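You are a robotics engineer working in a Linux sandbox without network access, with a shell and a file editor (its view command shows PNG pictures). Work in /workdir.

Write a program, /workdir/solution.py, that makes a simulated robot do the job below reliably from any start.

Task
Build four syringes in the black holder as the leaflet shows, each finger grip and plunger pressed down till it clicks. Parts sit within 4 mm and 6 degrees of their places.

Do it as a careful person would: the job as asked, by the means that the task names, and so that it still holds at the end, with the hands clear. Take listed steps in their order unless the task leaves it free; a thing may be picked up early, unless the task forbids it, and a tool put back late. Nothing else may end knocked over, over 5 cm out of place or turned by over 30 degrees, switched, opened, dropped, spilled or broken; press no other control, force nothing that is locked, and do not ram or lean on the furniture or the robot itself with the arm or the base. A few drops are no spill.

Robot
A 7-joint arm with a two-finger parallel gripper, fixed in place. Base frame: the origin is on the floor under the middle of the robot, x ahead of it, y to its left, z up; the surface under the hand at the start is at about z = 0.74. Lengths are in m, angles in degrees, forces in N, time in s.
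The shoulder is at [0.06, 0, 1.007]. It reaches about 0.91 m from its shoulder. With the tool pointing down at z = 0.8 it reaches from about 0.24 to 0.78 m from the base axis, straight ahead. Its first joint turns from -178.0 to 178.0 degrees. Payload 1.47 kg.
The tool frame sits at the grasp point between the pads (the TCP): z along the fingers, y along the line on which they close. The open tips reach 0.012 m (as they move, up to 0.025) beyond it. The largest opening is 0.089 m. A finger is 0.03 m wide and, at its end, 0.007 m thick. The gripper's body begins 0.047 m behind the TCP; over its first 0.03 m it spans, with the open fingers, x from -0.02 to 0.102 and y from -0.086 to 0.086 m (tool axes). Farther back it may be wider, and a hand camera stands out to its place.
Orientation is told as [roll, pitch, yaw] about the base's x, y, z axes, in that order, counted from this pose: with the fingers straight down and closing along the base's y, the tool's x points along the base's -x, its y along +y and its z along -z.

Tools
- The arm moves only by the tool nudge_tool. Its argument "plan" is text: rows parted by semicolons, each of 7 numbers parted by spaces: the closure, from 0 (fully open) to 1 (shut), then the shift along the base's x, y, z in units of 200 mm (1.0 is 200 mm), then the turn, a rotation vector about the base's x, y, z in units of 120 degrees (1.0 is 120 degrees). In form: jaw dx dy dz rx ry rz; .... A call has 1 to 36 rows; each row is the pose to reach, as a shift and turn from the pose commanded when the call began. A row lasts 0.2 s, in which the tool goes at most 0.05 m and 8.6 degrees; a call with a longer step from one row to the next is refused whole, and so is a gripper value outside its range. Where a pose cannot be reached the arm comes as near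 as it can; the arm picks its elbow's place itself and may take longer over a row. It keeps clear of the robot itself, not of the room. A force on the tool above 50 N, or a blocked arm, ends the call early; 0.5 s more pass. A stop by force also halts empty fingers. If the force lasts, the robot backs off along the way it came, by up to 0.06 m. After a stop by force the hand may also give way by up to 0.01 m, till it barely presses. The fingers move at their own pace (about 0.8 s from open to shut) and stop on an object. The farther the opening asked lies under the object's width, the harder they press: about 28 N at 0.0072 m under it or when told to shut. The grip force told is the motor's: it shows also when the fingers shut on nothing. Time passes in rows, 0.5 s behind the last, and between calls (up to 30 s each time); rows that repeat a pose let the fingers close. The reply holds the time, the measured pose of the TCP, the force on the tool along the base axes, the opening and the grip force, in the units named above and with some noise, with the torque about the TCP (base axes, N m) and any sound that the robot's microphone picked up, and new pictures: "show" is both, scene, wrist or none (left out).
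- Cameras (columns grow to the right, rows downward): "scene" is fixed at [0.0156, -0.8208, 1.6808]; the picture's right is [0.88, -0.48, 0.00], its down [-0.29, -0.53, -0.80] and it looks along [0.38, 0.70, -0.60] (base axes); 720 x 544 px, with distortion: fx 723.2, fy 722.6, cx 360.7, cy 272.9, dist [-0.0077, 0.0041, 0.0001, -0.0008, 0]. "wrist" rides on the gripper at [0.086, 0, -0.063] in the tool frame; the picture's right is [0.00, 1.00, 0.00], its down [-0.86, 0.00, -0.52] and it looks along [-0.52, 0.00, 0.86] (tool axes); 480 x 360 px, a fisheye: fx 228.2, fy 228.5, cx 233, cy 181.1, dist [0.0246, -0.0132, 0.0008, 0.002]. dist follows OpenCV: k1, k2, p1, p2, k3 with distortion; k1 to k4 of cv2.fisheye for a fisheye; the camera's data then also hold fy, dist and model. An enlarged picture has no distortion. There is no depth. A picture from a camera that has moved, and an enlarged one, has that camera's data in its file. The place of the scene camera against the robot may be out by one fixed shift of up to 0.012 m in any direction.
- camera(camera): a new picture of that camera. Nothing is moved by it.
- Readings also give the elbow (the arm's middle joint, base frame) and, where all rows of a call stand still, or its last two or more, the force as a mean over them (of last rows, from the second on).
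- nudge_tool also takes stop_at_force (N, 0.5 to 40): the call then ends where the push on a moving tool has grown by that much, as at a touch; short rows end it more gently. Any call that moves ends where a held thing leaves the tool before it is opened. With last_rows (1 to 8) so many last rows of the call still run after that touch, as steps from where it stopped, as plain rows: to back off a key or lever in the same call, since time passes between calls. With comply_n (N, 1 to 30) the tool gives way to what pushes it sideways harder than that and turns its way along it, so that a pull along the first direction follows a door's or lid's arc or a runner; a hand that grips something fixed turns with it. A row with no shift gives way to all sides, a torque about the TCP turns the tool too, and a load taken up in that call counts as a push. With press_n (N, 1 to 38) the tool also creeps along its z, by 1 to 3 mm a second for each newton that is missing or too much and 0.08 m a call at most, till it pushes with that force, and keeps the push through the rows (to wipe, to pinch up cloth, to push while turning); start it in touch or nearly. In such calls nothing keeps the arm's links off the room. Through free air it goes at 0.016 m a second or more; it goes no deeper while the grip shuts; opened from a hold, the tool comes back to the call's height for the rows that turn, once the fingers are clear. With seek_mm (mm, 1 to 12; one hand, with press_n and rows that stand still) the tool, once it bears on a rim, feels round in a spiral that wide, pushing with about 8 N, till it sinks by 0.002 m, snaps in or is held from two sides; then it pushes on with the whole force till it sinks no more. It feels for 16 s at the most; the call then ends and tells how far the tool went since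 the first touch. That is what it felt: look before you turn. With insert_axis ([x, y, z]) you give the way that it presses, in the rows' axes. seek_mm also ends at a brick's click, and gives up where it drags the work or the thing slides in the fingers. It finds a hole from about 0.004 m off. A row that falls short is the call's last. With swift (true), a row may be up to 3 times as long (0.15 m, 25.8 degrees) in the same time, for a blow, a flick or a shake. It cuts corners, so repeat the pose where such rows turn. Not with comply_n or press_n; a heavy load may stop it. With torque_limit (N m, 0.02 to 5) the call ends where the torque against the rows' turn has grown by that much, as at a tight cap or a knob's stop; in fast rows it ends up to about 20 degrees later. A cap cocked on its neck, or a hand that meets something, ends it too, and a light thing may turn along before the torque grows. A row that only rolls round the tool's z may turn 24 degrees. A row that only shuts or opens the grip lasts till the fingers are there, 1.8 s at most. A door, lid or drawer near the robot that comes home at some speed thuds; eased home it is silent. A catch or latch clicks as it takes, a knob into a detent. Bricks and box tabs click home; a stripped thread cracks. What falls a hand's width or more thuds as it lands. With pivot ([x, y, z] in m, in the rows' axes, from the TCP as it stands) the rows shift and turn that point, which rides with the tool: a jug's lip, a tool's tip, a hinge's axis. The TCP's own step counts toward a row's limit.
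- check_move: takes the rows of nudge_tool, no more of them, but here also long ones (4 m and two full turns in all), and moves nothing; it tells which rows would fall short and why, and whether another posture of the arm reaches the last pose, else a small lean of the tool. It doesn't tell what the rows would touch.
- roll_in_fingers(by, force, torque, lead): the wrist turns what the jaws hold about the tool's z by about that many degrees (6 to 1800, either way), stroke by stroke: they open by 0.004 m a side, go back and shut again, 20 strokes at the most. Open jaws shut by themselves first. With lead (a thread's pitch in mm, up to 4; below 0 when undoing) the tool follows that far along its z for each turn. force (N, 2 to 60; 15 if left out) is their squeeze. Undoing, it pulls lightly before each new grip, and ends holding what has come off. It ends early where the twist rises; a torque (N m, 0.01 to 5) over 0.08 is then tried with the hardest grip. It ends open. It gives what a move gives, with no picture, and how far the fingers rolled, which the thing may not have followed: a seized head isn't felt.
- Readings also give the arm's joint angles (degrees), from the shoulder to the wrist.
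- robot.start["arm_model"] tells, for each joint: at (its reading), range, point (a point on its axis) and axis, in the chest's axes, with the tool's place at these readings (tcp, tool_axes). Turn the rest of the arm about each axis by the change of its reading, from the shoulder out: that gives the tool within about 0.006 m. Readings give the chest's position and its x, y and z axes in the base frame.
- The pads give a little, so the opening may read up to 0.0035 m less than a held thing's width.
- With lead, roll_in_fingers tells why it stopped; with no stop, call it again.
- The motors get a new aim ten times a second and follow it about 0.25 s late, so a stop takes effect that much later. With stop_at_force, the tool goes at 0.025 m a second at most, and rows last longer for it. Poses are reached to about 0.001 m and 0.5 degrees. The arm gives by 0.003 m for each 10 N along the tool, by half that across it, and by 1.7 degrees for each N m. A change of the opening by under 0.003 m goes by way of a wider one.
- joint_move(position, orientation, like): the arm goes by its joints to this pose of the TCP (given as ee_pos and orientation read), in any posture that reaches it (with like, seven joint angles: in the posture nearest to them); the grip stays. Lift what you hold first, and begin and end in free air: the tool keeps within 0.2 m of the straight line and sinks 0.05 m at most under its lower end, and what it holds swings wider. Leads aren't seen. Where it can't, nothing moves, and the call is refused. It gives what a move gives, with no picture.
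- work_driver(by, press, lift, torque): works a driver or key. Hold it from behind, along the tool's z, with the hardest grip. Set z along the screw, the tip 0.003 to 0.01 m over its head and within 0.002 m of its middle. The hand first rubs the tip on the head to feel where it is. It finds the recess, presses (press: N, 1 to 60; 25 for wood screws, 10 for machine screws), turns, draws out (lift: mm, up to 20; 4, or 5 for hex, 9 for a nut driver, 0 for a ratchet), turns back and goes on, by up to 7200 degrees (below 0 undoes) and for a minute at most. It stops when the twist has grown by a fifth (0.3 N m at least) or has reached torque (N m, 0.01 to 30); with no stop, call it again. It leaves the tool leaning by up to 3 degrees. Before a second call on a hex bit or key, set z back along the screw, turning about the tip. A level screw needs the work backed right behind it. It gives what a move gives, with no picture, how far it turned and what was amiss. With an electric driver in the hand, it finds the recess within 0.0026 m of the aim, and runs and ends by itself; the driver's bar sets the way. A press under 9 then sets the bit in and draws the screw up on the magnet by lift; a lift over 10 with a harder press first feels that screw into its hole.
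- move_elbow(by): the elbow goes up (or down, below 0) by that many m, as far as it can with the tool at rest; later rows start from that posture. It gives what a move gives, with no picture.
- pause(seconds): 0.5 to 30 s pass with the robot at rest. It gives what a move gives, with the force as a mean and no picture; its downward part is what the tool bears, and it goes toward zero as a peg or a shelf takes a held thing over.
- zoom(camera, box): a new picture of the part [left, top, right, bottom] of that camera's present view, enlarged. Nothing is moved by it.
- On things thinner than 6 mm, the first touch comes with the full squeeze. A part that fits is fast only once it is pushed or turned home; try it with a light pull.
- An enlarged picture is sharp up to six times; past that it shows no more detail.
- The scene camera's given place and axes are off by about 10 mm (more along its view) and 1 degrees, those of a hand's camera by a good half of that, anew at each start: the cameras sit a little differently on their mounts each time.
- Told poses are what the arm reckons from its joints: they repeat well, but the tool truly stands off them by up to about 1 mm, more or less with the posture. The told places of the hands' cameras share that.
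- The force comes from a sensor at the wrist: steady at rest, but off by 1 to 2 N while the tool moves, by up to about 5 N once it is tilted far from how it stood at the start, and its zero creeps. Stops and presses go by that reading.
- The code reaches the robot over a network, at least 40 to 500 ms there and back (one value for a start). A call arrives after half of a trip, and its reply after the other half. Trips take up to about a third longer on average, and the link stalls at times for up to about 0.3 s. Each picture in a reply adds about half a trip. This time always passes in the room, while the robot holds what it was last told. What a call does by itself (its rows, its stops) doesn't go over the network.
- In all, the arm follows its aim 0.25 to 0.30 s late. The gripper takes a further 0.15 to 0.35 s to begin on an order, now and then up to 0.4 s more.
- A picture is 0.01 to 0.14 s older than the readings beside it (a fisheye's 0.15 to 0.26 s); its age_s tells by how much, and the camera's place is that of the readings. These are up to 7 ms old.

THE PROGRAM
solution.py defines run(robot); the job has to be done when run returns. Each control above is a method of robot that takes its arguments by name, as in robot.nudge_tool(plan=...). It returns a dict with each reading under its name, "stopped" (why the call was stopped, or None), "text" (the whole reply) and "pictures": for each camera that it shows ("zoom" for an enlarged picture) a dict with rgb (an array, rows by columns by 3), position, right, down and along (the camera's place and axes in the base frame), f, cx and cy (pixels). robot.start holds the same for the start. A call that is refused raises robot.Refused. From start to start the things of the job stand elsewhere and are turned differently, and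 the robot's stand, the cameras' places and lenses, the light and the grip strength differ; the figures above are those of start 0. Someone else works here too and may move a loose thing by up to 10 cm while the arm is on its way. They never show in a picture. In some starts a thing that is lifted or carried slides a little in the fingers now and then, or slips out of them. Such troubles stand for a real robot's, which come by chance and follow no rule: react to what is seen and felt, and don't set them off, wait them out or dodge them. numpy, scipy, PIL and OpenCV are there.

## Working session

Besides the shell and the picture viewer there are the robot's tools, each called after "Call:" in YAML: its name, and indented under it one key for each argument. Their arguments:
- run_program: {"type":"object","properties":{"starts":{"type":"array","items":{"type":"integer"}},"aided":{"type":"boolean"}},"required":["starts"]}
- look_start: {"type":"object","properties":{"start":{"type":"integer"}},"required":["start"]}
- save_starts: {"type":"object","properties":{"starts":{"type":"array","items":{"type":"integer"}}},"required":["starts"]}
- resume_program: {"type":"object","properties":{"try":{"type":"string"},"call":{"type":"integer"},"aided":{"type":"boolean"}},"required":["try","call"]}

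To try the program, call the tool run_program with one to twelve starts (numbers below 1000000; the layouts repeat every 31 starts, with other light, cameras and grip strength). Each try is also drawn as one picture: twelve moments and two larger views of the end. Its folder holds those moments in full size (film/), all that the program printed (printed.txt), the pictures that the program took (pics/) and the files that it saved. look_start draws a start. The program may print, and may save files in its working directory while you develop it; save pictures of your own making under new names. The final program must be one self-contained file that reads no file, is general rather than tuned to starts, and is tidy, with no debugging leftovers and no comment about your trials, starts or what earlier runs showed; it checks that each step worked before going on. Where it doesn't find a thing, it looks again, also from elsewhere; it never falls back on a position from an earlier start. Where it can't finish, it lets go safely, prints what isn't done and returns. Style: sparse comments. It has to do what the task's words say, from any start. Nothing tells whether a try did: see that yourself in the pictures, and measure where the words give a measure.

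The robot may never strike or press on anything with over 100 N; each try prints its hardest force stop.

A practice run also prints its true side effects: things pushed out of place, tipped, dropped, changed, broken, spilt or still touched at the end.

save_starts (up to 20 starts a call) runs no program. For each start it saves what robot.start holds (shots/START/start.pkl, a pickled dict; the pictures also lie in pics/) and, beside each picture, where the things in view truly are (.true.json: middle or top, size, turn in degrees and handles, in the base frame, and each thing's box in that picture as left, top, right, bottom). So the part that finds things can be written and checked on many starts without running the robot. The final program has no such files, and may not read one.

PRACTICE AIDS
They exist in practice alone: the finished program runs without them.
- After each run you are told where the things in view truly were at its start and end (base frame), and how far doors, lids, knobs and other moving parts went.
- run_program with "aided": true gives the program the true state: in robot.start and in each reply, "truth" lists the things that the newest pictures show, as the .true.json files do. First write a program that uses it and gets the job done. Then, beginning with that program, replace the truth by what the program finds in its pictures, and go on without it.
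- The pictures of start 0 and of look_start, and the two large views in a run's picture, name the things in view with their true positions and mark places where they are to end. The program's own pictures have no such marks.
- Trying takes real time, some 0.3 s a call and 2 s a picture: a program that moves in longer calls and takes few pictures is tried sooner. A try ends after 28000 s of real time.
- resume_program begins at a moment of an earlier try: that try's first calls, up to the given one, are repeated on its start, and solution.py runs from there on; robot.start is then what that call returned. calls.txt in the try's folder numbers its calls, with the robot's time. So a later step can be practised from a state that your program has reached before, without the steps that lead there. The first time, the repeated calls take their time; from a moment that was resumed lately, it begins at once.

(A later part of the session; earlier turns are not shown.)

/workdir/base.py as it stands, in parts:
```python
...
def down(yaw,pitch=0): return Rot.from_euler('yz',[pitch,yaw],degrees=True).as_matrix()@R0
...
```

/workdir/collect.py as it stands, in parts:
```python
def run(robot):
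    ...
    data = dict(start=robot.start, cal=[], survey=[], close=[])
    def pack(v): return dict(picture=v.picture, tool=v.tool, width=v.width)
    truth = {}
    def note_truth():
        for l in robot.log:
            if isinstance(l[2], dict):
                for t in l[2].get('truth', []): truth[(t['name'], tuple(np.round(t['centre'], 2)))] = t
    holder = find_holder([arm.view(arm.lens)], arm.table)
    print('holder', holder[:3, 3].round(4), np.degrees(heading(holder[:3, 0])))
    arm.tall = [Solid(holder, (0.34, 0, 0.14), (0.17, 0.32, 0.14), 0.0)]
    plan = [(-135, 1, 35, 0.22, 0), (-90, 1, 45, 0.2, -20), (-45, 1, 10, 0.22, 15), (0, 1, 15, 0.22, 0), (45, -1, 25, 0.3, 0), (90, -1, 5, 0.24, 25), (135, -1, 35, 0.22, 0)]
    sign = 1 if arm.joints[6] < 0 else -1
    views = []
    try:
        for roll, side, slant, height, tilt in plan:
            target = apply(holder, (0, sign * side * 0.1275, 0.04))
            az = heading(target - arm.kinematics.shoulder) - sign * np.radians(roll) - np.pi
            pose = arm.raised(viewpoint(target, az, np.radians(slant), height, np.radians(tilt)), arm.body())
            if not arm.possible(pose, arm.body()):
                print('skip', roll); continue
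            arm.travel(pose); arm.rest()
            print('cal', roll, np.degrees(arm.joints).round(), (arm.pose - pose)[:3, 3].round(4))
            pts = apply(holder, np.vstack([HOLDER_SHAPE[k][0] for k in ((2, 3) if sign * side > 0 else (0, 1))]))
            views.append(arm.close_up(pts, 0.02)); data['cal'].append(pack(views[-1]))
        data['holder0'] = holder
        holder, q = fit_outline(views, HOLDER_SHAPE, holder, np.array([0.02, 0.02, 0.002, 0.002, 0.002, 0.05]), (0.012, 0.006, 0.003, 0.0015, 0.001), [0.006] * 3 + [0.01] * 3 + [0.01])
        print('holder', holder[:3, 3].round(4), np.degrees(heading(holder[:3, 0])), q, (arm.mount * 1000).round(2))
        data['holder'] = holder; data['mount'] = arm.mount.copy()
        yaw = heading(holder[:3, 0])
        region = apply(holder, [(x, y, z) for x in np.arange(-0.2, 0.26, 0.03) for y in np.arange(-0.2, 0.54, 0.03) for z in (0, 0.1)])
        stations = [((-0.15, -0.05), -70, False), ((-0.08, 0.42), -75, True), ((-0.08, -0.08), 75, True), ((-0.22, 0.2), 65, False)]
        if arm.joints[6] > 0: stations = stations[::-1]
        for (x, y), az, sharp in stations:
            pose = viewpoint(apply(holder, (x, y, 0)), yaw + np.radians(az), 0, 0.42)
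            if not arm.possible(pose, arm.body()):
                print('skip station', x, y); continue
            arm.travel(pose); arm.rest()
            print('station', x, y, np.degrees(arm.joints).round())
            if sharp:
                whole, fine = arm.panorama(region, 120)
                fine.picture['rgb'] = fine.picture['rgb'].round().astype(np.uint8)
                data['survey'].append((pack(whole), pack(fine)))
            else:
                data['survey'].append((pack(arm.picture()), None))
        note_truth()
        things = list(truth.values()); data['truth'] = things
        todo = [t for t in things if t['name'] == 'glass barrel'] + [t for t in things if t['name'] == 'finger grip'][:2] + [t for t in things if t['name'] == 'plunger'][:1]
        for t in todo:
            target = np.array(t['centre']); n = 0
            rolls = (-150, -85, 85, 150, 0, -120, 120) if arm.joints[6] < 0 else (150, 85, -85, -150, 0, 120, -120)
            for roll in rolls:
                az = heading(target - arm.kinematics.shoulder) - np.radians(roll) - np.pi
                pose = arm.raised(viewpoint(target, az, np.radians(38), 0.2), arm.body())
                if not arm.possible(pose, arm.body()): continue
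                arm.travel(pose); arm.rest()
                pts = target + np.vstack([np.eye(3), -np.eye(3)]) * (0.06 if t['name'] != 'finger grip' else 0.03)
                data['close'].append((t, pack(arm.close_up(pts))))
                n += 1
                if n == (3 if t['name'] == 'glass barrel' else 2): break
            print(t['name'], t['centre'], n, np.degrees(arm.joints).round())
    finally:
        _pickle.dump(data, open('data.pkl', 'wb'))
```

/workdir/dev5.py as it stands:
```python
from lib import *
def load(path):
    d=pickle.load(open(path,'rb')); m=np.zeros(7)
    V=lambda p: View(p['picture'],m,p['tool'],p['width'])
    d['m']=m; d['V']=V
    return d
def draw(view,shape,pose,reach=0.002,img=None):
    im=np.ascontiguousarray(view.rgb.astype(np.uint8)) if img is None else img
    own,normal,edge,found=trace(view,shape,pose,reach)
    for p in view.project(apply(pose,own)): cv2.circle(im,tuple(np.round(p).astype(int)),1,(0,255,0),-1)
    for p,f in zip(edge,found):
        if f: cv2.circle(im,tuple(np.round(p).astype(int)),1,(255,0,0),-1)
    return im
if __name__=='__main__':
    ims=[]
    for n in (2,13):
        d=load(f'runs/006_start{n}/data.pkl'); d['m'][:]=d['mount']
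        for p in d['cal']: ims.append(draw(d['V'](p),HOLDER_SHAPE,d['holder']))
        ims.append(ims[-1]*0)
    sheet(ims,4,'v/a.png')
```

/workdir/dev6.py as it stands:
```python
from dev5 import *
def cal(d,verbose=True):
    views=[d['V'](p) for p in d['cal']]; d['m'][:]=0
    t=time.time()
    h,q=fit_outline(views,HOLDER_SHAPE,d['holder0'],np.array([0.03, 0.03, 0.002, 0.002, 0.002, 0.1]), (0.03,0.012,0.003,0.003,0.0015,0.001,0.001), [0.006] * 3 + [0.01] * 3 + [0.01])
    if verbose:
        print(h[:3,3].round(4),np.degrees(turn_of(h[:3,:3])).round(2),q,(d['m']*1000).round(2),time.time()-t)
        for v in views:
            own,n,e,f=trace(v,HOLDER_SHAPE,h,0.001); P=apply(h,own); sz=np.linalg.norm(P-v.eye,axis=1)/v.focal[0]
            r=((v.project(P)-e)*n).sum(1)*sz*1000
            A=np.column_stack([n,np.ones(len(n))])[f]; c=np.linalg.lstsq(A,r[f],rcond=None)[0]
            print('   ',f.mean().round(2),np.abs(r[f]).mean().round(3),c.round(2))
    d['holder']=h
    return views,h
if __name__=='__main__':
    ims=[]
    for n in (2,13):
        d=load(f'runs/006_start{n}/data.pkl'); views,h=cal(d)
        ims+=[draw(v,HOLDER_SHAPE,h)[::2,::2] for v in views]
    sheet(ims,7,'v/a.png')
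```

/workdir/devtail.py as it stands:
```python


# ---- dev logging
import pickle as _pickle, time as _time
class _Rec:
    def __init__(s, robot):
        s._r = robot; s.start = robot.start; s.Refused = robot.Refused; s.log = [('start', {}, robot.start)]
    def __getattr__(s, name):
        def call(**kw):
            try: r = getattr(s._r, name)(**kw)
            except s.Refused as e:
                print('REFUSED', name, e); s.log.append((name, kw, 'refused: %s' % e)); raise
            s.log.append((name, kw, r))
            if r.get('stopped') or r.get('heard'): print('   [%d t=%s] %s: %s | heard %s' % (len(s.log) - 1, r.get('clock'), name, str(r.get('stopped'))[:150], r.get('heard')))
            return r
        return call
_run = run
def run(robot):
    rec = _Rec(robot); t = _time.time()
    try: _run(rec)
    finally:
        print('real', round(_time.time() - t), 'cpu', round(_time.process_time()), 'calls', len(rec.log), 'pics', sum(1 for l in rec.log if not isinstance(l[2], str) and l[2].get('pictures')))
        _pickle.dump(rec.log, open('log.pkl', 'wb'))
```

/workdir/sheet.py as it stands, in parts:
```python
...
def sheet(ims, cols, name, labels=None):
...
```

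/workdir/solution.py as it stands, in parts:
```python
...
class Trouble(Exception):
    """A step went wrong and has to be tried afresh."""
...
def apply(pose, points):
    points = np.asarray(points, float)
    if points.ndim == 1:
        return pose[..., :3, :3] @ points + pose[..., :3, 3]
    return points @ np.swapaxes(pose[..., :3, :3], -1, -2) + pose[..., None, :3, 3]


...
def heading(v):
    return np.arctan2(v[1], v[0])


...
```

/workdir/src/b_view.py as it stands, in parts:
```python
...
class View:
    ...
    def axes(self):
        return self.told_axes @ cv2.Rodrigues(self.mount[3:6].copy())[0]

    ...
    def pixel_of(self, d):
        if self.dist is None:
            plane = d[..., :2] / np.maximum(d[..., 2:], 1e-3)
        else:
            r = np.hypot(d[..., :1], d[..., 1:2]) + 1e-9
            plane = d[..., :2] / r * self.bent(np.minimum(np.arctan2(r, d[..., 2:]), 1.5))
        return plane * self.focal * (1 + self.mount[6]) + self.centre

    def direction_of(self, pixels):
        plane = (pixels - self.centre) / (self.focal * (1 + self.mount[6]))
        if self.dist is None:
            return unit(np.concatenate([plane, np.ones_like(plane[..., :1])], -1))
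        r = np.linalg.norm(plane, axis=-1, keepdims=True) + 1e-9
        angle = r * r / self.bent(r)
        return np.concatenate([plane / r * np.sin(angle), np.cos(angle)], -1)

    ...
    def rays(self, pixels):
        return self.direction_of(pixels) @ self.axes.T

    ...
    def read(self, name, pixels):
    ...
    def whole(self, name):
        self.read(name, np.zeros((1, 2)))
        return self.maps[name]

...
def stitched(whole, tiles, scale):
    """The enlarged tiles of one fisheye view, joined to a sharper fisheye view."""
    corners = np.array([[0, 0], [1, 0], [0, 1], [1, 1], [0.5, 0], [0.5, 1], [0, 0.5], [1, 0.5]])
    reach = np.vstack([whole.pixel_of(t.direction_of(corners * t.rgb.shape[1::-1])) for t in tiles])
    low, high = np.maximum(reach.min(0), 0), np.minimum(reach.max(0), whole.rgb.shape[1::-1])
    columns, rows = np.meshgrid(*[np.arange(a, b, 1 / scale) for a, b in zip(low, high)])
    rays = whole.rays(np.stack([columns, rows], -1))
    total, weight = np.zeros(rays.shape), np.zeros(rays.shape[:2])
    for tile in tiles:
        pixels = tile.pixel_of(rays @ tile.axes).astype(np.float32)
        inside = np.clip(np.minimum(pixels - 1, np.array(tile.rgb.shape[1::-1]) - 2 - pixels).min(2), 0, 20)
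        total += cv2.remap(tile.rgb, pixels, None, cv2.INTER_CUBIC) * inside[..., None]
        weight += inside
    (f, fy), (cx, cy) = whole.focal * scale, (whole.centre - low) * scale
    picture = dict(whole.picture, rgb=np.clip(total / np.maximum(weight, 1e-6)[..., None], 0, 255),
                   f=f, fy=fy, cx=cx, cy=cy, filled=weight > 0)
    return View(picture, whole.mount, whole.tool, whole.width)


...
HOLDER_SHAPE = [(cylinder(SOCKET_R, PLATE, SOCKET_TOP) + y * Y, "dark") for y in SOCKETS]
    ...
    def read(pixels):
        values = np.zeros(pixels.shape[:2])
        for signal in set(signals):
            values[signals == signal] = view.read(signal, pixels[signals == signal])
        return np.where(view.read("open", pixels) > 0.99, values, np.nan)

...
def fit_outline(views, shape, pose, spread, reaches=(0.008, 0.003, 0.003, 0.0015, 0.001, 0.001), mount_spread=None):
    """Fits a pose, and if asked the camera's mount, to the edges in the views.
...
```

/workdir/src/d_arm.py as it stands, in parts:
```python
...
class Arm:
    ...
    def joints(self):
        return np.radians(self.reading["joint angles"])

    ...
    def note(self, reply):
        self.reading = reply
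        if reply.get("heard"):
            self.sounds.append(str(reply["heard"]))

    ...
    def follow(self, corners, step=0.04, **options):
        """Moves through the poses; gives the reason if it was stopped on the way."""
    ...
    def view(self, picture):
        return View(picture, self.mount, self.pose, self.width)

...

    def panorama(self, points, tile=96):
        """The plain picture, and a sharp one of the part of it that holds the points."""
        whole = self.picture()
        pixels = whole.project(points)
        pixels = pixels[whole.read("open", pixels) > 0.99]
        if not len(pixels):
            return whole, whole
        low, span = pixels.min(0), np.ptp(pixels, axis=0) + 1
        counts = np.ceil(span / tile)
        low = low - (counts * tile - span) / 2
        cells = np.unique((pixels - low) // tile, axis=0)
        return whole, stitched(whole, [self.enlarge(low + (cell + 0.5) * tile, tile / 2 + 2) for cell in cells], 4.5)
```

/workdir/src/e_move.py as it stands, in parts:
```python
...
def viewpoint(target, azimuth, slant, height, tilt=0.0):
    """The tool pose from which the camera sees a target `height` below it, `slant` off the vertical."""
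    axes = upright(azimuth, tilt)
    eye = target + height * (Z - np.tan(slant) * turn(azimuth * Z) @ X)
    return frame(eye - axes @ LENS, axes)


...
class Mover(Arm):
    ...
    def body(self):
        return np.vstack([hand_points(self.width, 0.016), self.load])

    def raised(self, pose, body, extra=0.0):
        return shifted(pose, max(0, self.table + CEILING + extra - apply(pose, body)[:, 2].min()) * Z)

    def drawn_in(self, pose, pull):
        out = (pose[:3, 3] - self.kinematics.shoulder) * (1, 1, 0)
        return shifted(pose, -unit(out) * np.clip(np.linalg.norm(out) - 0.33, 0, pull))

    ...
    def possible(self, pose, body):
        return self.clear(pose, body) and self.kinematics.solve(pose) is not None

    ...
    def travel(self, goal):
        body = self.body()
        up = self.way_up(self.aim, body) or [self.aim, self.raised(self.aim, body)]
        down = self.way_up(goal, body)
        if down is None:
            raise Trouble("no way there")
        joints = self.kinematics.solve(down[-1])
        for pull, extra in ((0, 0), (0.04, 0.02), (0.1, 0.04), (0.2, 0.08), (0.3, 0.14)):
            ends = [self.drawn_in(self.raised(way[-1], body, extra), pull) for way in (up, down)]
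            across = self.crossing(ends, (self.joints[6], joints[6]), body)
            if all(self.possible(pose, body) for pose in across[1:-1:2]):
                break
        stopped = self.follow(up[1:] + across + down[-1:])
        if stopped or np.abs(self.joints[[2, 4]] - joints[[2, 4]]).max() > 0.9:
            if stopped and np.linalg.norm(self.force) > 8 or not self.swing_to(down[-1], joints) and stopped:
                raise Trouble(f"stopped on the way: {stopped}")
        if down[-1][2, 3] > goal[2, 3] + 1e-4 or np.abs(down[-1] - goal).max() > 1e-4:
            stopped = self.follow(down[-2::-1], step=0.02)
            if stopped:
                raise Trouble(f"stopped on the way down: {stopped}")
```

View /workdir/v/a.png

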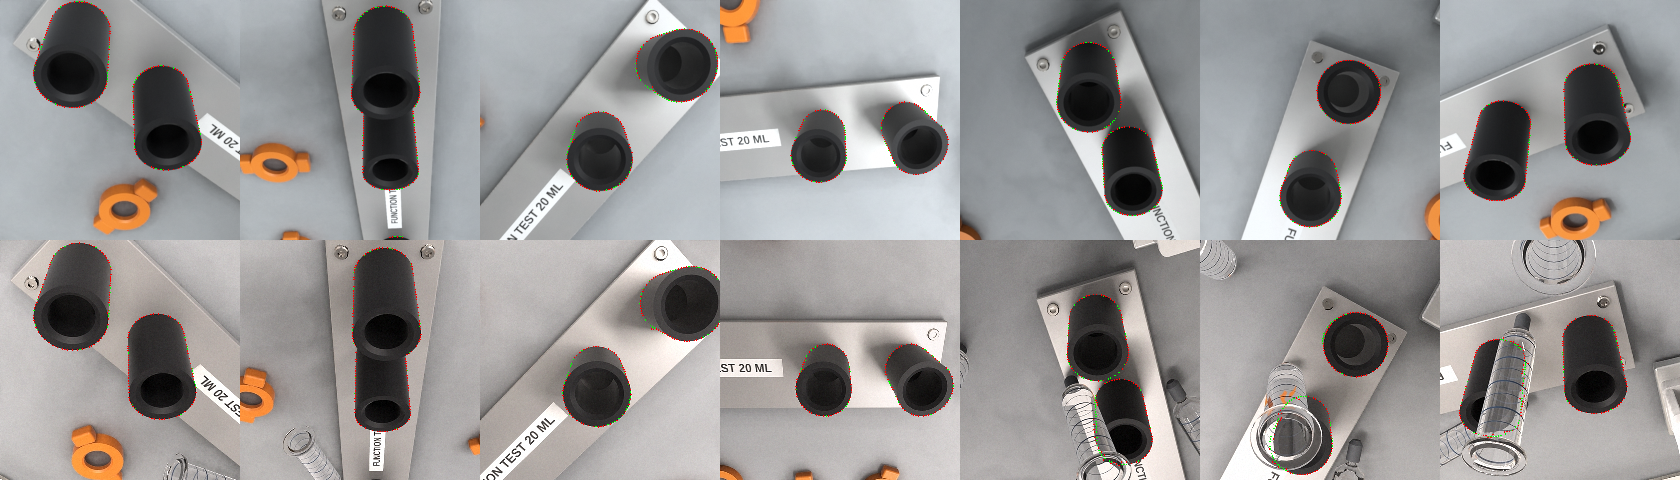

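```bash
cd /workdir && cat > dev7.py <<'EOF'
from dev6 import *
d=load('runs/006_start2/data.pkl'); e=load('runs/006_start13/data.pkl')
ims=[w['picture']['rgb'] for x in (d,e) for w,f in x['survey']]
sheet(ims,4,'v/a.png')
fs=[f['picture']['rgb'] for x in (d,e) for w,f in x['survey'] if f]
print([f.shape for f in fs])
sheet([fs[0]],1,'v/b.png');sheet([fs[1]],1,'v/c.png')
EOF
python3 dev7.py; cat runs/006_start13/calls.txt | head -50
```

```text
[(1620, 1809, 3), (1620, 1881, 3), (1620, 1794, 3)]
1 3.4 s nudge_tool
2 4.6 s pause
3 4.9 s zoom
4 9.0 s nudge_tool
5 10.2 s pause
6 10.4 s zoom
7 14.7 s nudge_tool
8 15.9 s pause
9 16.1 s zoom
10 19.9 s nudge_tool
11 21.1 s pause
12 21.3 s zoom
13 25.4 s nudge_tool
14 26.6 s pause
15 26.8 s zoom
16 31.3 s nudge_tool
17 33.4 s joint_move
18 34.6 s pause
19 34.8 s zoom
20 38.9 s nudge_tool
21 40.1 s pause
22 40.3 s zoom
23 45.3 s nudge_tool
24 46.5 s pause
25 46.7 s camera
26 52.0 s nudge_tool
27 53.2 s pause
28 53.4 s camera
29 53.7 s zoom
30 54.0 s zoom
31 54.4 s zoom
32 54.7 s zoom
33 55.0 s zoom
34 55.3 s zoom
35 55.6 s zoom
36 55.9 s zoom
37 56.2 s zoom
38 65.2 s nudge_tool
39 67.7 s nudge_tool
40 69.0 s pause
41 69.2 s camera
42 69.5 s zoom
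43 69.8 s zoom
44 70.1 s zoom
45 70.5 s zoom
46 70.8 s zoom
47 71.1 s zoom
48 71.4 s zoom
49 71.7 s zoom
50 72.0 s zoom
```

View /workdir/v/a.png

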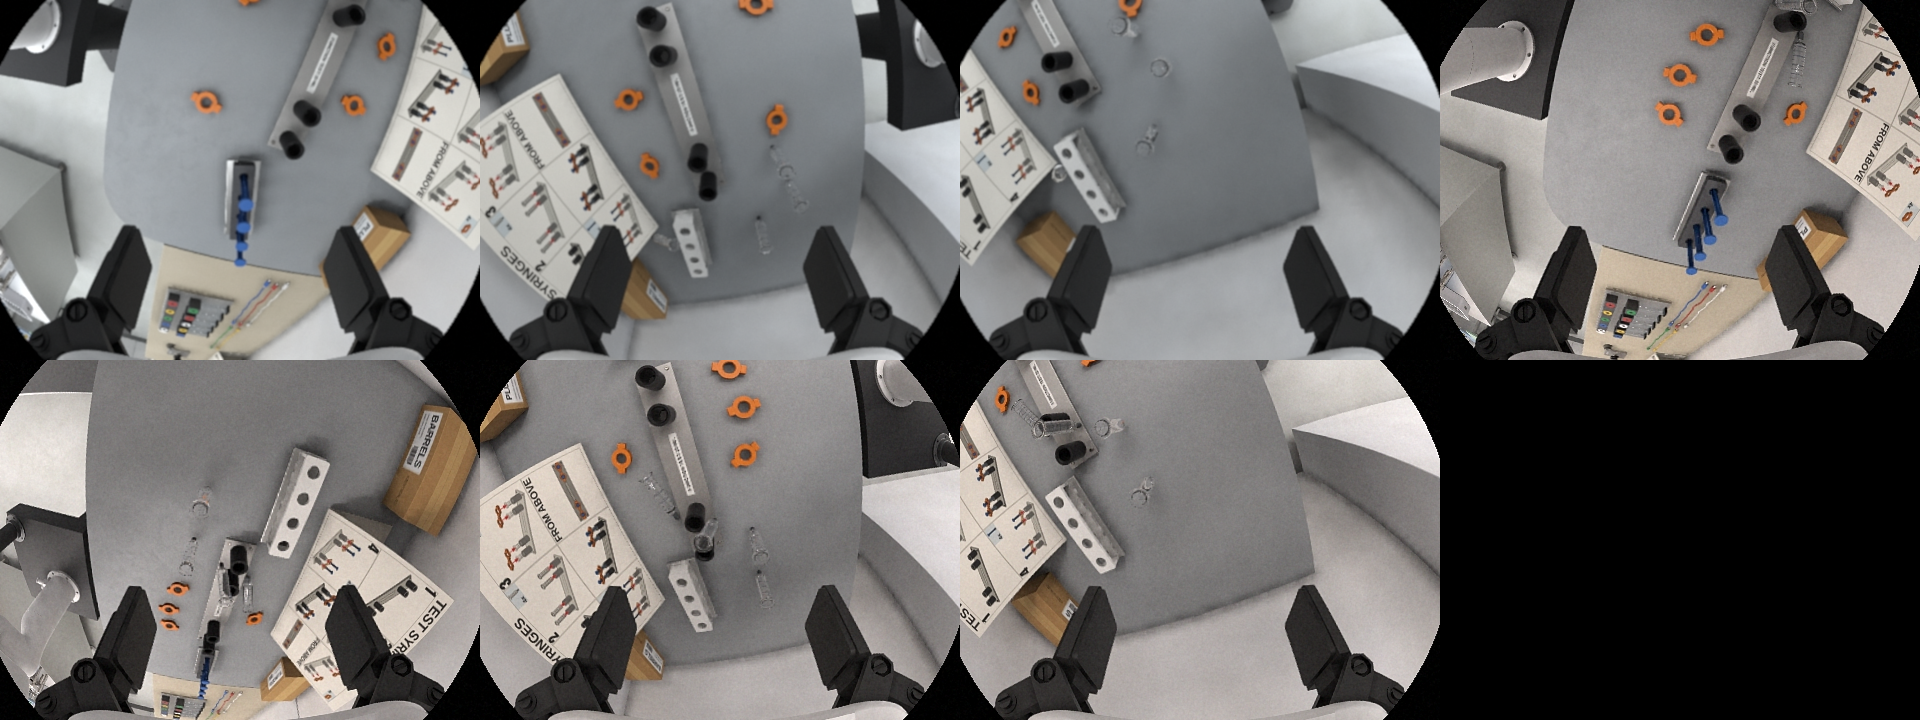

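View /workdir/v/b.png

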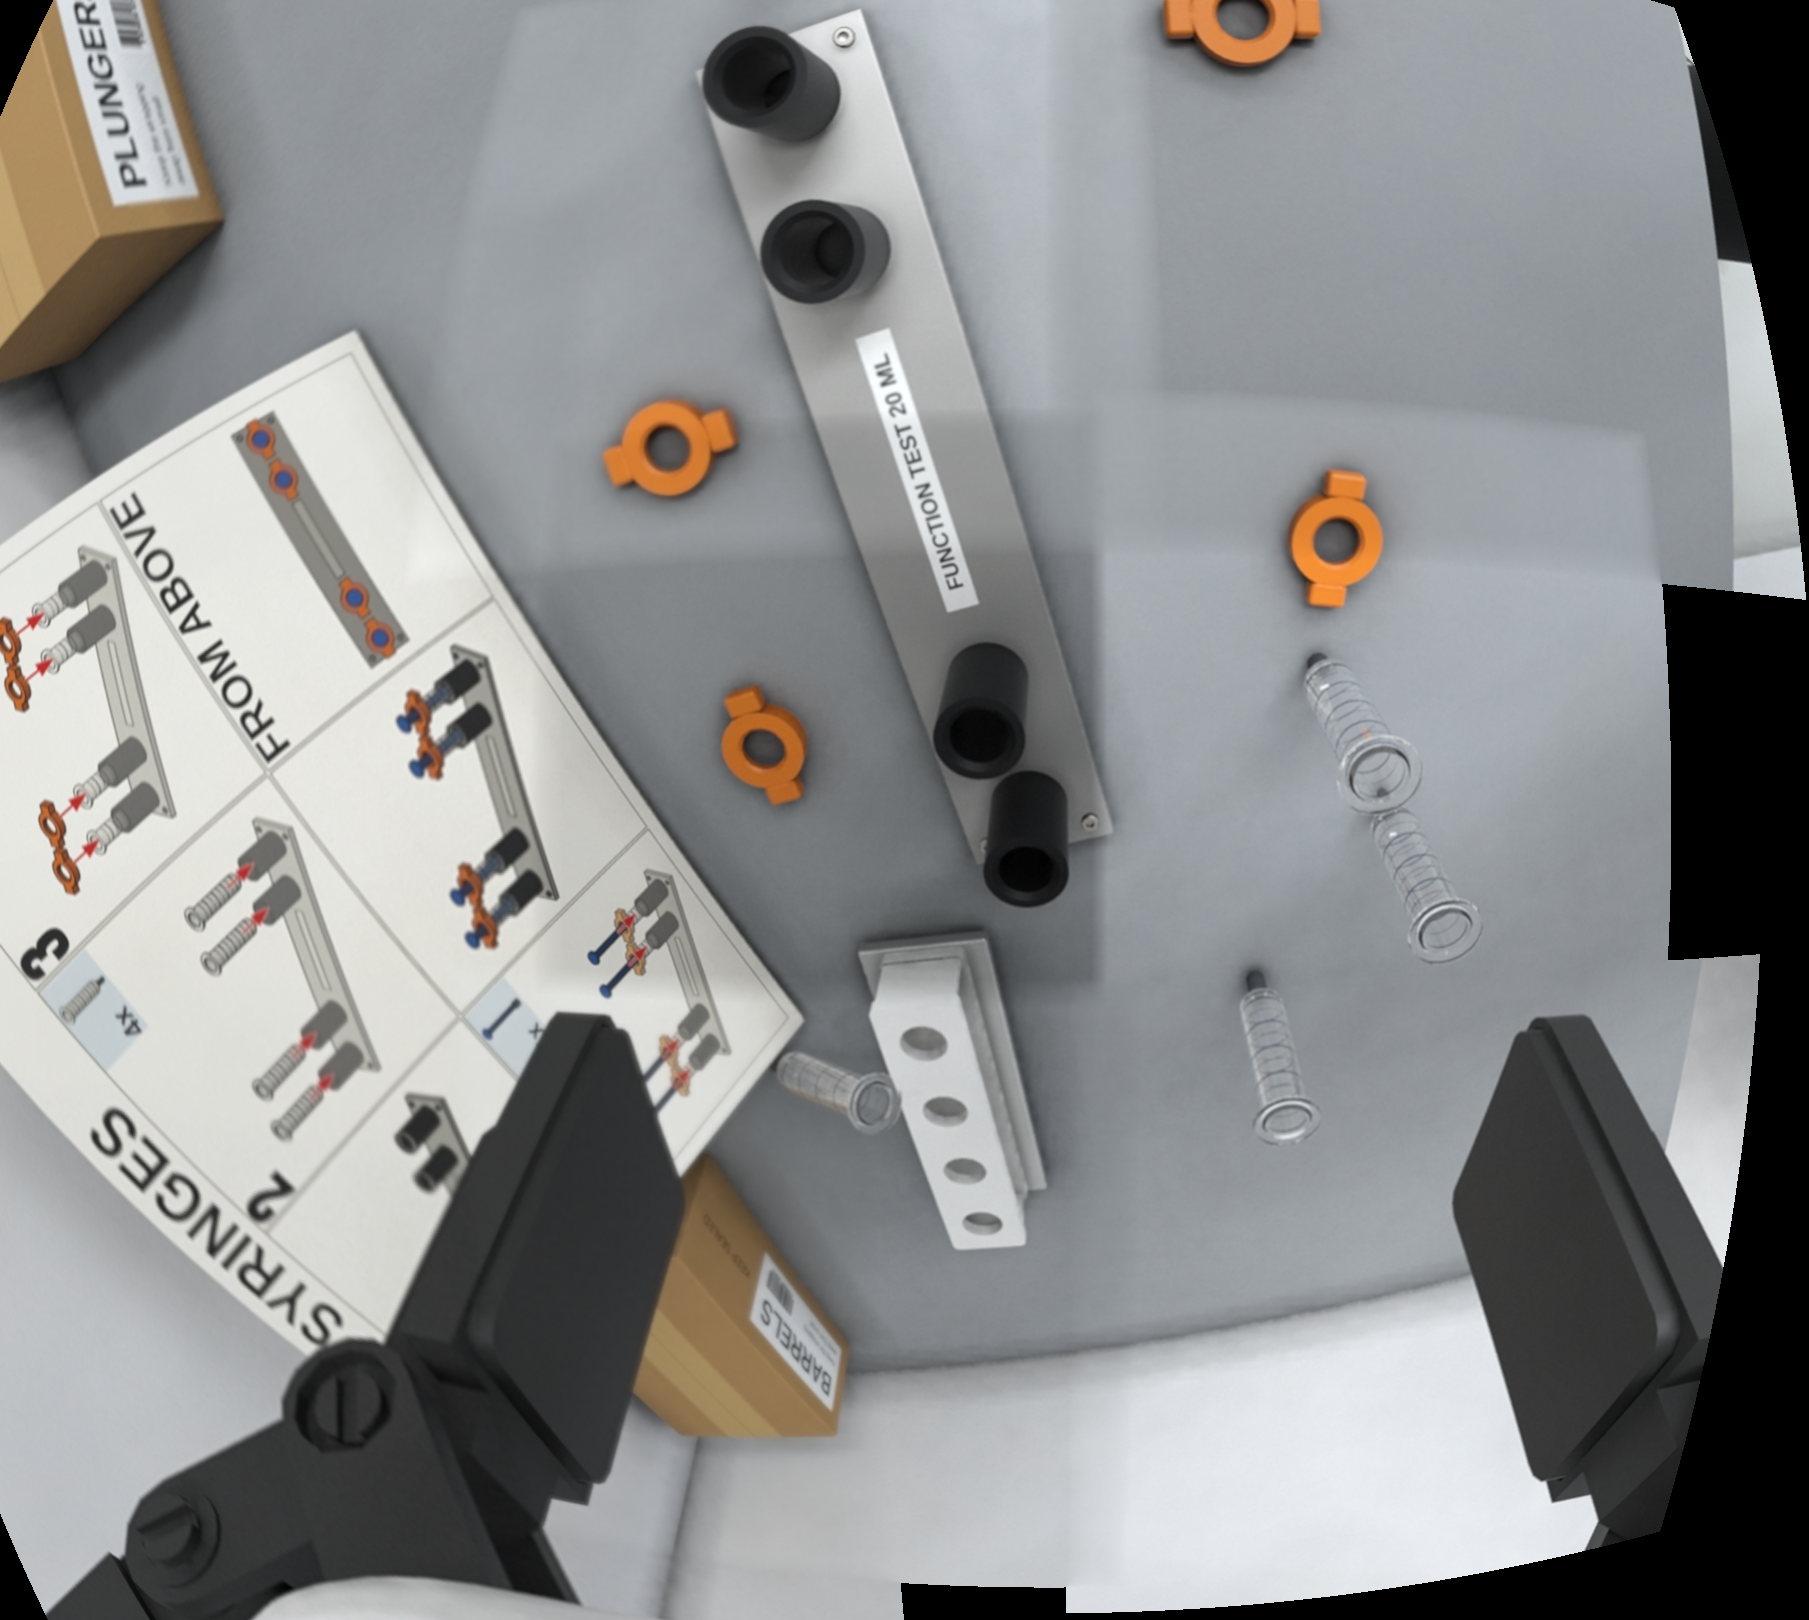

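```bash
cd /workdir && python3 - <<'EOF'
p='/workdir/src/b_view.py'; s=open(p).read()
old=s[s.index("    total, weight = np.zeros(rays.shape)"):s.index("    (f, fy), (cx, cy)")]
new='''    total, weight = np.zeros(rays.shape, np.float32), np.zeros(rays.shape[:2], np.float32)
    plain = cv2.remap(whole.rgb, columns.astype(np.float32), rows.astype(np.float32), cv2.INTER_LINEAR)
    for tile in tiles:
        pixels = tile.pixel_of(rays @ tile.axes.astype(np.float32)).astype(np.float32)
        inside = np.clip(np.minimum(pixels - 1, np.array(tile.rgb.shape[1::-1]) - 2 - pixels).min(2) / 30, 0, 1)
        inside *= np.ptp(tile.direction_of(corners * tile.rgb.shape[1::-1])[:, :2], axis=0).prod() ** -3
        part = cv2.remap(tile.rgb, pixels, None, cv2.INTER_CUBIC)
        gain = np.median((plain[inside > 0][::9] + 1) / (part[inside > 0][::9] + 1), 0)
        total += part * gain * inside[..., None]
        weight += inside
'''
s=s.replace(old,new).replace("rays = whole.rays(np.stack([columns, rows], -1))\n","rays = whole.rays(np.stack([columns, rows], -1)).astype(np.float32)\n")
open(p,'w').write(s)
p='/workdir/src/d_arm.py'; s=open(p).read()
s=s.replace("""        cells = np.unique((pixels - low) // tile, axis=0)
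""","""        cells, shares = np.unique((pixels - low) // tile, axis=0, return_counts=True)
        cells = cells[shares >= min(shares.max(), 0.02 * len(pixels))]
""").replace("def panorama(self, points, tile=96)","def panorama(self, points, tile=120)").replace("tile / 2 + 2) for cell in cells], 4.5)","tile / 2 + 1) for cell in cells], 4)")
open(p,'w').write(s)
p='/workdir/src/e_move.py'; s=open(p).read()
old=s[s.index("        stopped = self.follow(up[1:]"):]
new='''        stopped = self.follow(up[1:] + across + down[-1:])
        if stopped:
            raise Trouble(f"stopped on the way: {stopped}")
        if np.abs(self.joints[[2, 4]] - joints[[2, 4]]).max() > 0.6:
            self.note(self.robot.move_elbow(by=0.2))
        if np.abs(down[-1] - goal).max() > 1e-4 and self.follow(down[-2::-1], step=0.02):
            raise Trouble("stopped on the way down")
'''
s=s.replace(old,new)
open(p,'w').write(s)

p='/workdir/collect.py'; s=open(p).read()
s=s.replace("""    print('holder', holder[:3, 3].round(4), np.degrees(heading(holder[:3, 0])))
    arm.tall""","""    print('holder', holder[:3, 3].round(4), np.degrees(heading(holder[:3, 0])))
    holder, q = fit_outline([arm.view(arm.lens)], HOLDER_SHAPE, holder, np.array([0.02, 0.02, 1e-4, 1e-4, 1e-4, 0.1]), (0.02, 0.004, 0.004, 0.003))
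    print('holder', holder[:3, 3].round(4), np.degrees(heading(holder[:3, 0])), q)
    arm.tall""")
s=s.replace("np.array([0.02, 0.02, 0.002, 0.002, 0.002, 0.05]), (0.012, 0.006, 0.003, 0.0015, 0.001)","np.array([0.03, 0.03, 0.002, 0.002, 0.002, 0.1]), (0.03, 0.012, 0.003, 0.003, 0.0015, 0.001, 0.001)")
s=s.replace("stations = [((-0.15, -0.05), -70, False), ((-0.08, 0.42), -75, True), ((-0.08, -0.08), 75, True), ((-0.22, 0.2), 65, False)]","stations = [((-0.15, -0.02), -70, False), ((-0.1, 0.42), -50, True), ((-0.05, -0.1), 72, True), ((-0.15, 0.16), 65, False)]")
s=s.replace("""            pose = viewpoint(apply(holder, (x, y, 0)), yaw + np.radians(az), 0, 0.42)
            if not arm.possible(pose, arm.body()):
                print('skip station', x, y); continue
""","""            for pull in (0, 0.04, 0.08, 0.12, 0.16, 0.2):
                pose = arm.drawn_in(viewpoint(apply(holder, (x, y, 0)), yaw + np.radians(az), 0, 0.38), pull)
                if arm.possible(pose, arm.body()): break
            else:
                print('skip station', x, y); continue
            print('pull', pull)
""")
s=s.replace("""                pose = arm.raised(viewpoint(target, az, np.radians(38), 0.2), arm.body())
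                if not arm.possible(pose, arm.body()): continue
""","""                for slant in (38, 48, 56):
                    pose = arm.raised(viewpoint(target, az, np.radians(slant), 0.2), arm.body())
                    if arm.possible(pose, arm.body()): break
                else: continue
""")
s=s.replace("[t for t in things if t['name'] == 'finger grip'][:2] + [t for t in things if t['name'] == 'plunger'][:1]","[t for t in things if t['name'] == 'finger grip'][:1] + [t for t in things if t['name'] == 'plunger'][:1]")
s=s.replace("if n == (3 if t['name'] == 'glass barrel' else 2): break","if n == 2: break")
open(p,'w').write(s)
EOF
cat src/*.py collect.py devtail.py > solution.py && python3 -c "import solution"
```

```text
(no output)
```

Call:
run_program:
  starts: [14,8,5]
  aided: true

```text
start 14: the program ran to its end; ended at 179 s after 113 calls; force stops 0; side effects: none; picture: runs/007_start14/film.png
truly, at the start (base frame, m): glass barrel middle [0.694, -0.012, 0.793], turned -161.0 degrees; glass barrel middle [0.821, -0.013, 0.793], turned 138.0 degrees; glass barrel middle [0.585, -0.031, 0.793], turned -145.0 degrees; glass barrel middle [0.616, -0.203, 0.759], turned 43.0 degrees; finger grip middle [0.643, -0.294, 0.745], turned -16.0 degrees; plunger middle [0.511, -0.497, 0.807], turned -112.0 degrees; finger grip middle [0.701, -0.22, 0.745], turned 1.0 degrees; plunger middle [0.493, -0.543, 0.807], turned -92.0 degrees; finger grip middle [0.27, -0.348, 0.745], turned -23.0 degrees; plunger middle [0.474, -0.59, 0.807], turned -72.0 degrees; finger grip middle [0.431, -0.315, 0.745], turned -83.0 degrees; plunger middle [0.455, -0.636, 0.807], turned -52.0 degrees
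truly, at the end (base frame, m): glass barrel middle [0.694, -0.012, 0.793], turned -161.0 degrees; glass barrel middle [0.821, -0.013, 0.793], turned 138.0 degrees; glass barrel middle [0.585, -0.031, 0.793], turned -145.0 degrees; glass barrel middle [0.616, -0.203, 0.759], turned 43.0 degrees; finger grip middle [0.643, -0.294, 0.745], turned -16.0 degrees; plunger middle [0.511, -0.497, 0.807], turned -112.0 degrees; finger grip middle [0.701, -0.22, 0.745], turned 1.0 degrees; plunger middle [0.493, -0.543, 0.807], turned -92.0 degrees; finger grip middle [0.27, -0.348, 0.745], turned -23.0 degrees; plunger middle [0.474, -0.59, 0.807], turned -72.0 degrees; finger grip middle [0.431, -0.315, 0.745], turned -83.0 degrees; plunger middle [0.455, -0.636, 0.807], turned -52.0 degrees; plunger stand middle [0.483, -0.566, 0.755], turned -22.0 degrees; plunger case middle [0.588, -0.739, 0.782], turned -133.0 degrees; white plug middle [0.331, -0.824, 0.747], turned -45.0 degrees; leaflet middle [0.816, -0.377, 0.873], turned -142.0 degrees
holder [ 0.5904 -0.2042  0.74  ] -38.95805342533196
holder [ 0.5863 -0.2174  0.74  ] -39.33164859541029 0.3
cal -135 [ 143.  -25. -143.   94.  -16.   66. -120.] [-0.0001 -0.0003 -0.0001]
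cal -90 [ 174.  -38. -163.   68.  -30.   84.  -65.] [-0.0003  0.     -0.    ]
cal -45 [ 134.  -24. -146.  102.   -3.   48.  -48.] [ 0.      0.0001 -0.0001]
cal 0 [ 154.  -26. -161.   89.   -9.   67.    5.] [ 0.0001 -0.0003  0.0003]
cal 45 [ 118.  -25. -149.   79.  -13.   80.   49.] [ 0.0002 -0.0003  0.0001]
cal 90 [ 133.  -23. -151.   98.  -36.   73.  120.] [ 0.0005 -0.0003  0.0005]
cal 135 [ 108.   -9. -148.  113.   -6.   60.  133.] [ 0.001  -0.0003  0.0003]
holder [ 0.5987 -0.232   0.7401] -44.99747879109551 0.9931972789115646 [ 0.47  0.05 -4.47  3.11  1.23 -4.1  -2.51]
pull 0
station -0.15 0.16 [ 169.  -36. -157.   53.  -13.   92.  168.]
pull 0
station -0.05 -0.1 [ 126.  -19. -142.   82.  -12.   83.  136.]
pull 0.12
station -0.1 0.42 [ 167.  -44. -141.   44.  -26.   98.  -71.]
pull 0
station -0.15 -0.02 [ 110.   10. -143.  110.    6.   77. -100.]
glass barrel [0.694, -0.012, 0.793] 2 [ 173.  -38. -162.   70.  -12.   73.  -73.]
glass barrel [0.821, -0.013, 0.793] 2 [ 169.  -64. -149.   27.  -28.   92.  154.]
glass barrel [0.585, -0.031, 0.793] 2 [ 140.  -17. -147.  104.  -10.   62.   85.]
glass barrel [0.616, -0.203, 0.759] 2 [ 132.  -31. -152.   87.  -15.   66.   88.]
finger grip [0.643, -0.294, 0.745] 2 [ 149.  -51. -149.   55.  -24.   79.  -63.]
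plunger [0.511, -0.497, 0.807] 2 [ 118.  -50. -163.   48.  -13.   83.   84.]
real 186 cpu 9 calls 114 pics 41

start 8: the program ran to its end; ended at 152 s after 100 calls; force stops 0; side effects: none; picture: runs/007_start8/film.png
truly, at the start (base frame, m): glass barrel middle [0.584, 0.2, 0.793], turned 64.0 degrees; glass barrel middle [0.492, 0.417, 0.793], turned 40.0 degrees; glass barrel middle [0.624, 0.353, 0.793], turned 70.0 degrees; glass barrel middle [0.468, 0.334, 0.793], turned 71.0 degrees; finger grip middle [0.426, 0.296, 0.745], turned 3.0 degrees; plunger middle [0.648, -0.218, 0.807], turned -95.0 degrees; finger grip middle [0.436, 0.052, 0.745], turned -40.0 degrees; plunger middle [0.644, -0.268, 0.807], turned -75.0 degrees; finger grip middle [0.346, 0.057, 0.745], turned -35.0 degrees; plunger middle [0.64, -0.318, 0.807], turned -55.0 degrees; finger grip middle [0.655, 0.168, 0.745], turned 46.0 degrees; plunger middle [0.635, -0.368, 0.807], turned -35.0 degrees
truly, at the end (base frame, m): glass barrel middle [0.584, 0.2, 0.793], turned 64.0 degrees; glass barrel middle [0.492, 0.417, 0.793], turned 40.0 degrees; glass barrel middle [0.624, 0.353, 0.793], turned 70.0 degrees; glass barrel middle [0.468, 0.334, 0.793], turned 71.0 degrees; finger grip middle [0.426, 0.296, 0.745], turned 3.0 degrees; plunger middle [0.648, -0.218, 0.807], turned -95.0 degrees; finger grip middle [0.436, 0.052, 0.745], turned -40.0 degrees; plunger middle [0.644, -0.268, 0.807], turned -75.0 degrees; finger grip middle [0.346, 0.057, 0.745], turned -35.0 degrees; plunger middle [0.64, -0.318, 0.807], turned -55.0 degrees; finger grip middle [0.655, 0.168, 0.745], turned 46.0 degrees; plunger middle [0.635, -0.368, 0.807], turned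 -35.0 degrees; plunger stand middle [0.642, -0.293, 0.755], turned -5.0 degrees; plunger case middle [0.888, -0.307, 0.782], turned -89.0 degrees; blue plug middle [0.699, -0.549, 0.747], turned 0.0 degrees; red plug middle [0.733, -0.561, 0.747], turned 0.0 degrees
holder [0.5406 0.0646 0.74  ] 0.2143866978098604
holder [0.5301 0.0525 0.74  ] -0.12239151034725441 0.3793103448275862
cal -135 [-86. -15.  67. 128.  16.  59. 116.] [0.     0.0001 0.0002]
cal -90 [-76.  13.  51. 110.   9.  68.  70.] [-0.0001  0.0001 -0.    ]
cal -45 [-67. -11.  63. 134.  -3.  41.  53.] [ 0.0002 -0.     -0.0003]
cal 0 [-60.  -3.  51. 124.   3.  58.  -2.] [-0.0002  0.0007  0.    ]
cal 45 [ -6.  15.  36.  92.  -9.  75. -34.] [ 0.0002 -0.0001  0.0004]
cal 90 [ -28.   16.   39.  110.   17.   63. -109.] [0.0004 0.0002 0.0003]
cal 135 [ -20.   -0.   47.  122.    0.   58. -129.] [0.0001 0.0003 0.0002]
holder [0.5388 0.0569 0.7407] -0.027025081633559104 0.9921691464369616 [ 1.34  5.17 -3.4  -5.95 -0.51 -1.41 -2.11]
pull 0
station -0.15 -0.02 [ -35.  -25.   22.  125.   10.   79. -126.]
pull 0
station -0.1 0.42 [ 18.  31.  40.  67. -19.  89. -76.]
pull 0
station -0.05 -0.1 [ -3.  -5.   7. 107.   1.  77. 112.]
pull 0
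station -0.15 0.16 [ 13.  -2.  25. 104.   1.  78. 153.]
glass barrel [0.584, 0.2, 0.793] 2 [ -0.  25.  34.  95. -15.  65. -68.]
glass barrel [0.492, 0.417, 0.793] 2 [ 28.  33.  30.  83. -17.  69. -69.]
glass barrel [0.624, 0.353, 0.793] 2 [ 30.  47.  15.  55. -11.  79. -74.]
glass barrel [0.468, 0.334, 0.793] 2 [ 23.  16.  27. 104.  -8.  61. -72.]
finger grip [0.426, 0.296, 0.745] 2 [ 18.   7.  30. 119.  -4.  55. -74.]
plunger [0.648, -0.218, 0.807] 2 [-10.  37. -25.  72.  16.  74.  71.]
real 163 cpu 8 calls 101 pics 41

start 5: the program ran to its end; ended at 138 s after 91 calls; force stops 0; side effects: none; picture: runs/007_start5/film.png
truly, at the start (base frame, m): glass barrel middle [0.464, 0.133, 0.793], turned 19.0 degrees; glass barrel middle [0.553, 0.36, 0.793], turned -17.0 degrees; glass barrel middle [0.469, 0.281, 0.753], turned 140.0 degrees; glass barrel middle [0.552, 0.512, 0.793], turned -152.0 degrees; finger grip middle [0.508, 0.346, 0.745], turned -20.0 degrees; plunger middle [0.651, -0.197, 0.807], turned -86.0 degrees; finger grip middle [0.386, 0.255, 0.745], turned 104.0 degrees; plunger middle [0.655, -0.247, 0.807], turned -66.0 degrees; finger grip middle [0.656, 0.137, 0.745], turned 168.0 degrees; plunger middle [0.658, -0.297, 0.807], turned -46.0 degrees; finger grip middle [0.424, -0.188, 0.745], turned -40.0 degrees; plunger middle [0.662, -0.347, 0.807], turned -26.0 degrees; barrel stand middle [0.605, 0.358, 0.767], turned 4.0 degrees; leaflet middle [0.828, 0.086, 0.873], turned -86.0 degrees
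truly, at the end (base frame, m): glass barrel middle [0.464, 0.133, 0.793], turned 19.0 degrees; glass barrel middle [0.553, 0.36, 0.793], turned -17.0 degrees; glass barrel middle [0.469, 0.281, 0.753], turned 140.0 degrees; glass barrel middle [0.552, 0.512, 0.793], turned -152.0 degrees; finger grip middle [0.508, 0.346, 0.745], turned -20.0 degrees; plunger middle [0.651, -0.197, 0.807], turned -86.0 degrees; finger grip middle [0.386, 0.255, 0.745], turned 104.0 degrees; plunger middle [0.655, -0.247, 0.807], turned -66.0 degrees; finger grip middle [0.656, 0.137, 0.745], turned 168.0 degrees; plunger middle [0.658, -0.297, 0.807], turned -46.0 degrees; finger grip middle [0.424, -0.188, 0.745], turned -40.0 degrees; plunger middle [0.662, -0.347, 0.807], turned -26.0 degrees; plunger stand middle [0.656, -0.272, 0.755], turned 4.0 degrees; plunger case middle [0.888, -0.307, 0.782], turned -89.0 degrees; blue plug middle [0.699, -0.549, 0.747], turned 0.0 degrees; red plug middle [0.733, -0.561, 0.747], turned 0.0 degrees
holder [0.5467 0.0594 0.74  ] -1.7822504992958959
holder [0.5441 0.0579 0.74  ] 0.12253170886610325 0.4307692307692308
cal -135 [  26.    2.    1.  120.   -0.   58. -129.] [-0.0004 -0.     -0.0002]
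cal -90 [ 38.  16.   2. 100. -20.  72. -63.] [-0.0004 -0.0001  0.0005]
cal -45 [ 21.   3.  -6. 125.  17.  44. -63.] [-0.0001 -0.0001  0.0003]
cal 0 [ 26.   6.  -5. 115.   1.  59.  -1.] [ 0.0001 -0.0001  0.0002]
cal 45 [  8.  11. -23.  97.   4.  74.  38.] [-0.0002  0.      0.0002]
cal 90 [ 30.  11. -26. 113. -22.  64. 113.] [0.0001 0.0002 0.0002]
cal 135 [ 20.  -4. -34. 126.  -3.  58. 131.] [ 0.     -0.      0.0004]
holder [0.5379 0.059  0.7403] -0.03306413269638488 0.9984984984984985 [-2.43 -2.03  0.84  9.85  1.62  5.49  2.86]
pull 0
station -0.15 0.16 [ 42.  -2.  -3. 104.  -0.  78. 154.]
pull 0
station -0.05 -0.1 [ 25.  -5. -19. 107.  -2.  78. 115.]
pull 0
station -0.1 0.42 [ 39.  26.   6.  67.  -3.  87. -85.]
pull 0
station -0.15 -0.02 [  14.  -24.  -17.  125.   -7.   79. -110.]
glass barrel [0.464, 0.133, 0.793] 2 [ 30.  -4.  -2. 127.  -0.  56. -76.]
glass barrel [0.553, 0.36, 0.793] 2 [ 44.  32.  -2.  80.   1.  69. -79.]
glass barrel [0.469, 0.281, 0.753] 2 [ 38.  10.   5. 114.  -1.  56. -76.]
glass barrel [0.552, 0.512, 0.793] 2 [ 62.  42. -31.  68.  21.  75. 136.]
finger grip [0.508, 0.346, 0.745] 2 [ 53.  25. -27.  95.  13.  62.  70.]
plunger [0.651, -0.197, 0.807] 2 [ -8.  36. -24.  73.  15.  74.  71.]
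real 157 cpu 8 calls 92 pics 41
```

```bash
cd /workdir && cat > dev7.py <<'EOF'
from dev6 import *
ds=[load(f'runs/007_start{n}/data.pkl') for n in (14,8,5)]
ims=[p['picture']['rgb'] for d in ds for t,p in d['close'] if t['name']=='glass barrel']
sheet([cv2.resize(i,(320,320),interpolation=cv2.INTER_AREA) for i in ims],6,'v/a.png')
fs=[f['picture']['rgb'] for w,f in ds[1]['survey'] if f]
print([f.shape for f in fs])
sheet([fs[1]],1,'v/b.png')
EOF
python3 dev7.py
```

```text
[(1440, 1920, 3), (1428, 1660, 3)]
```

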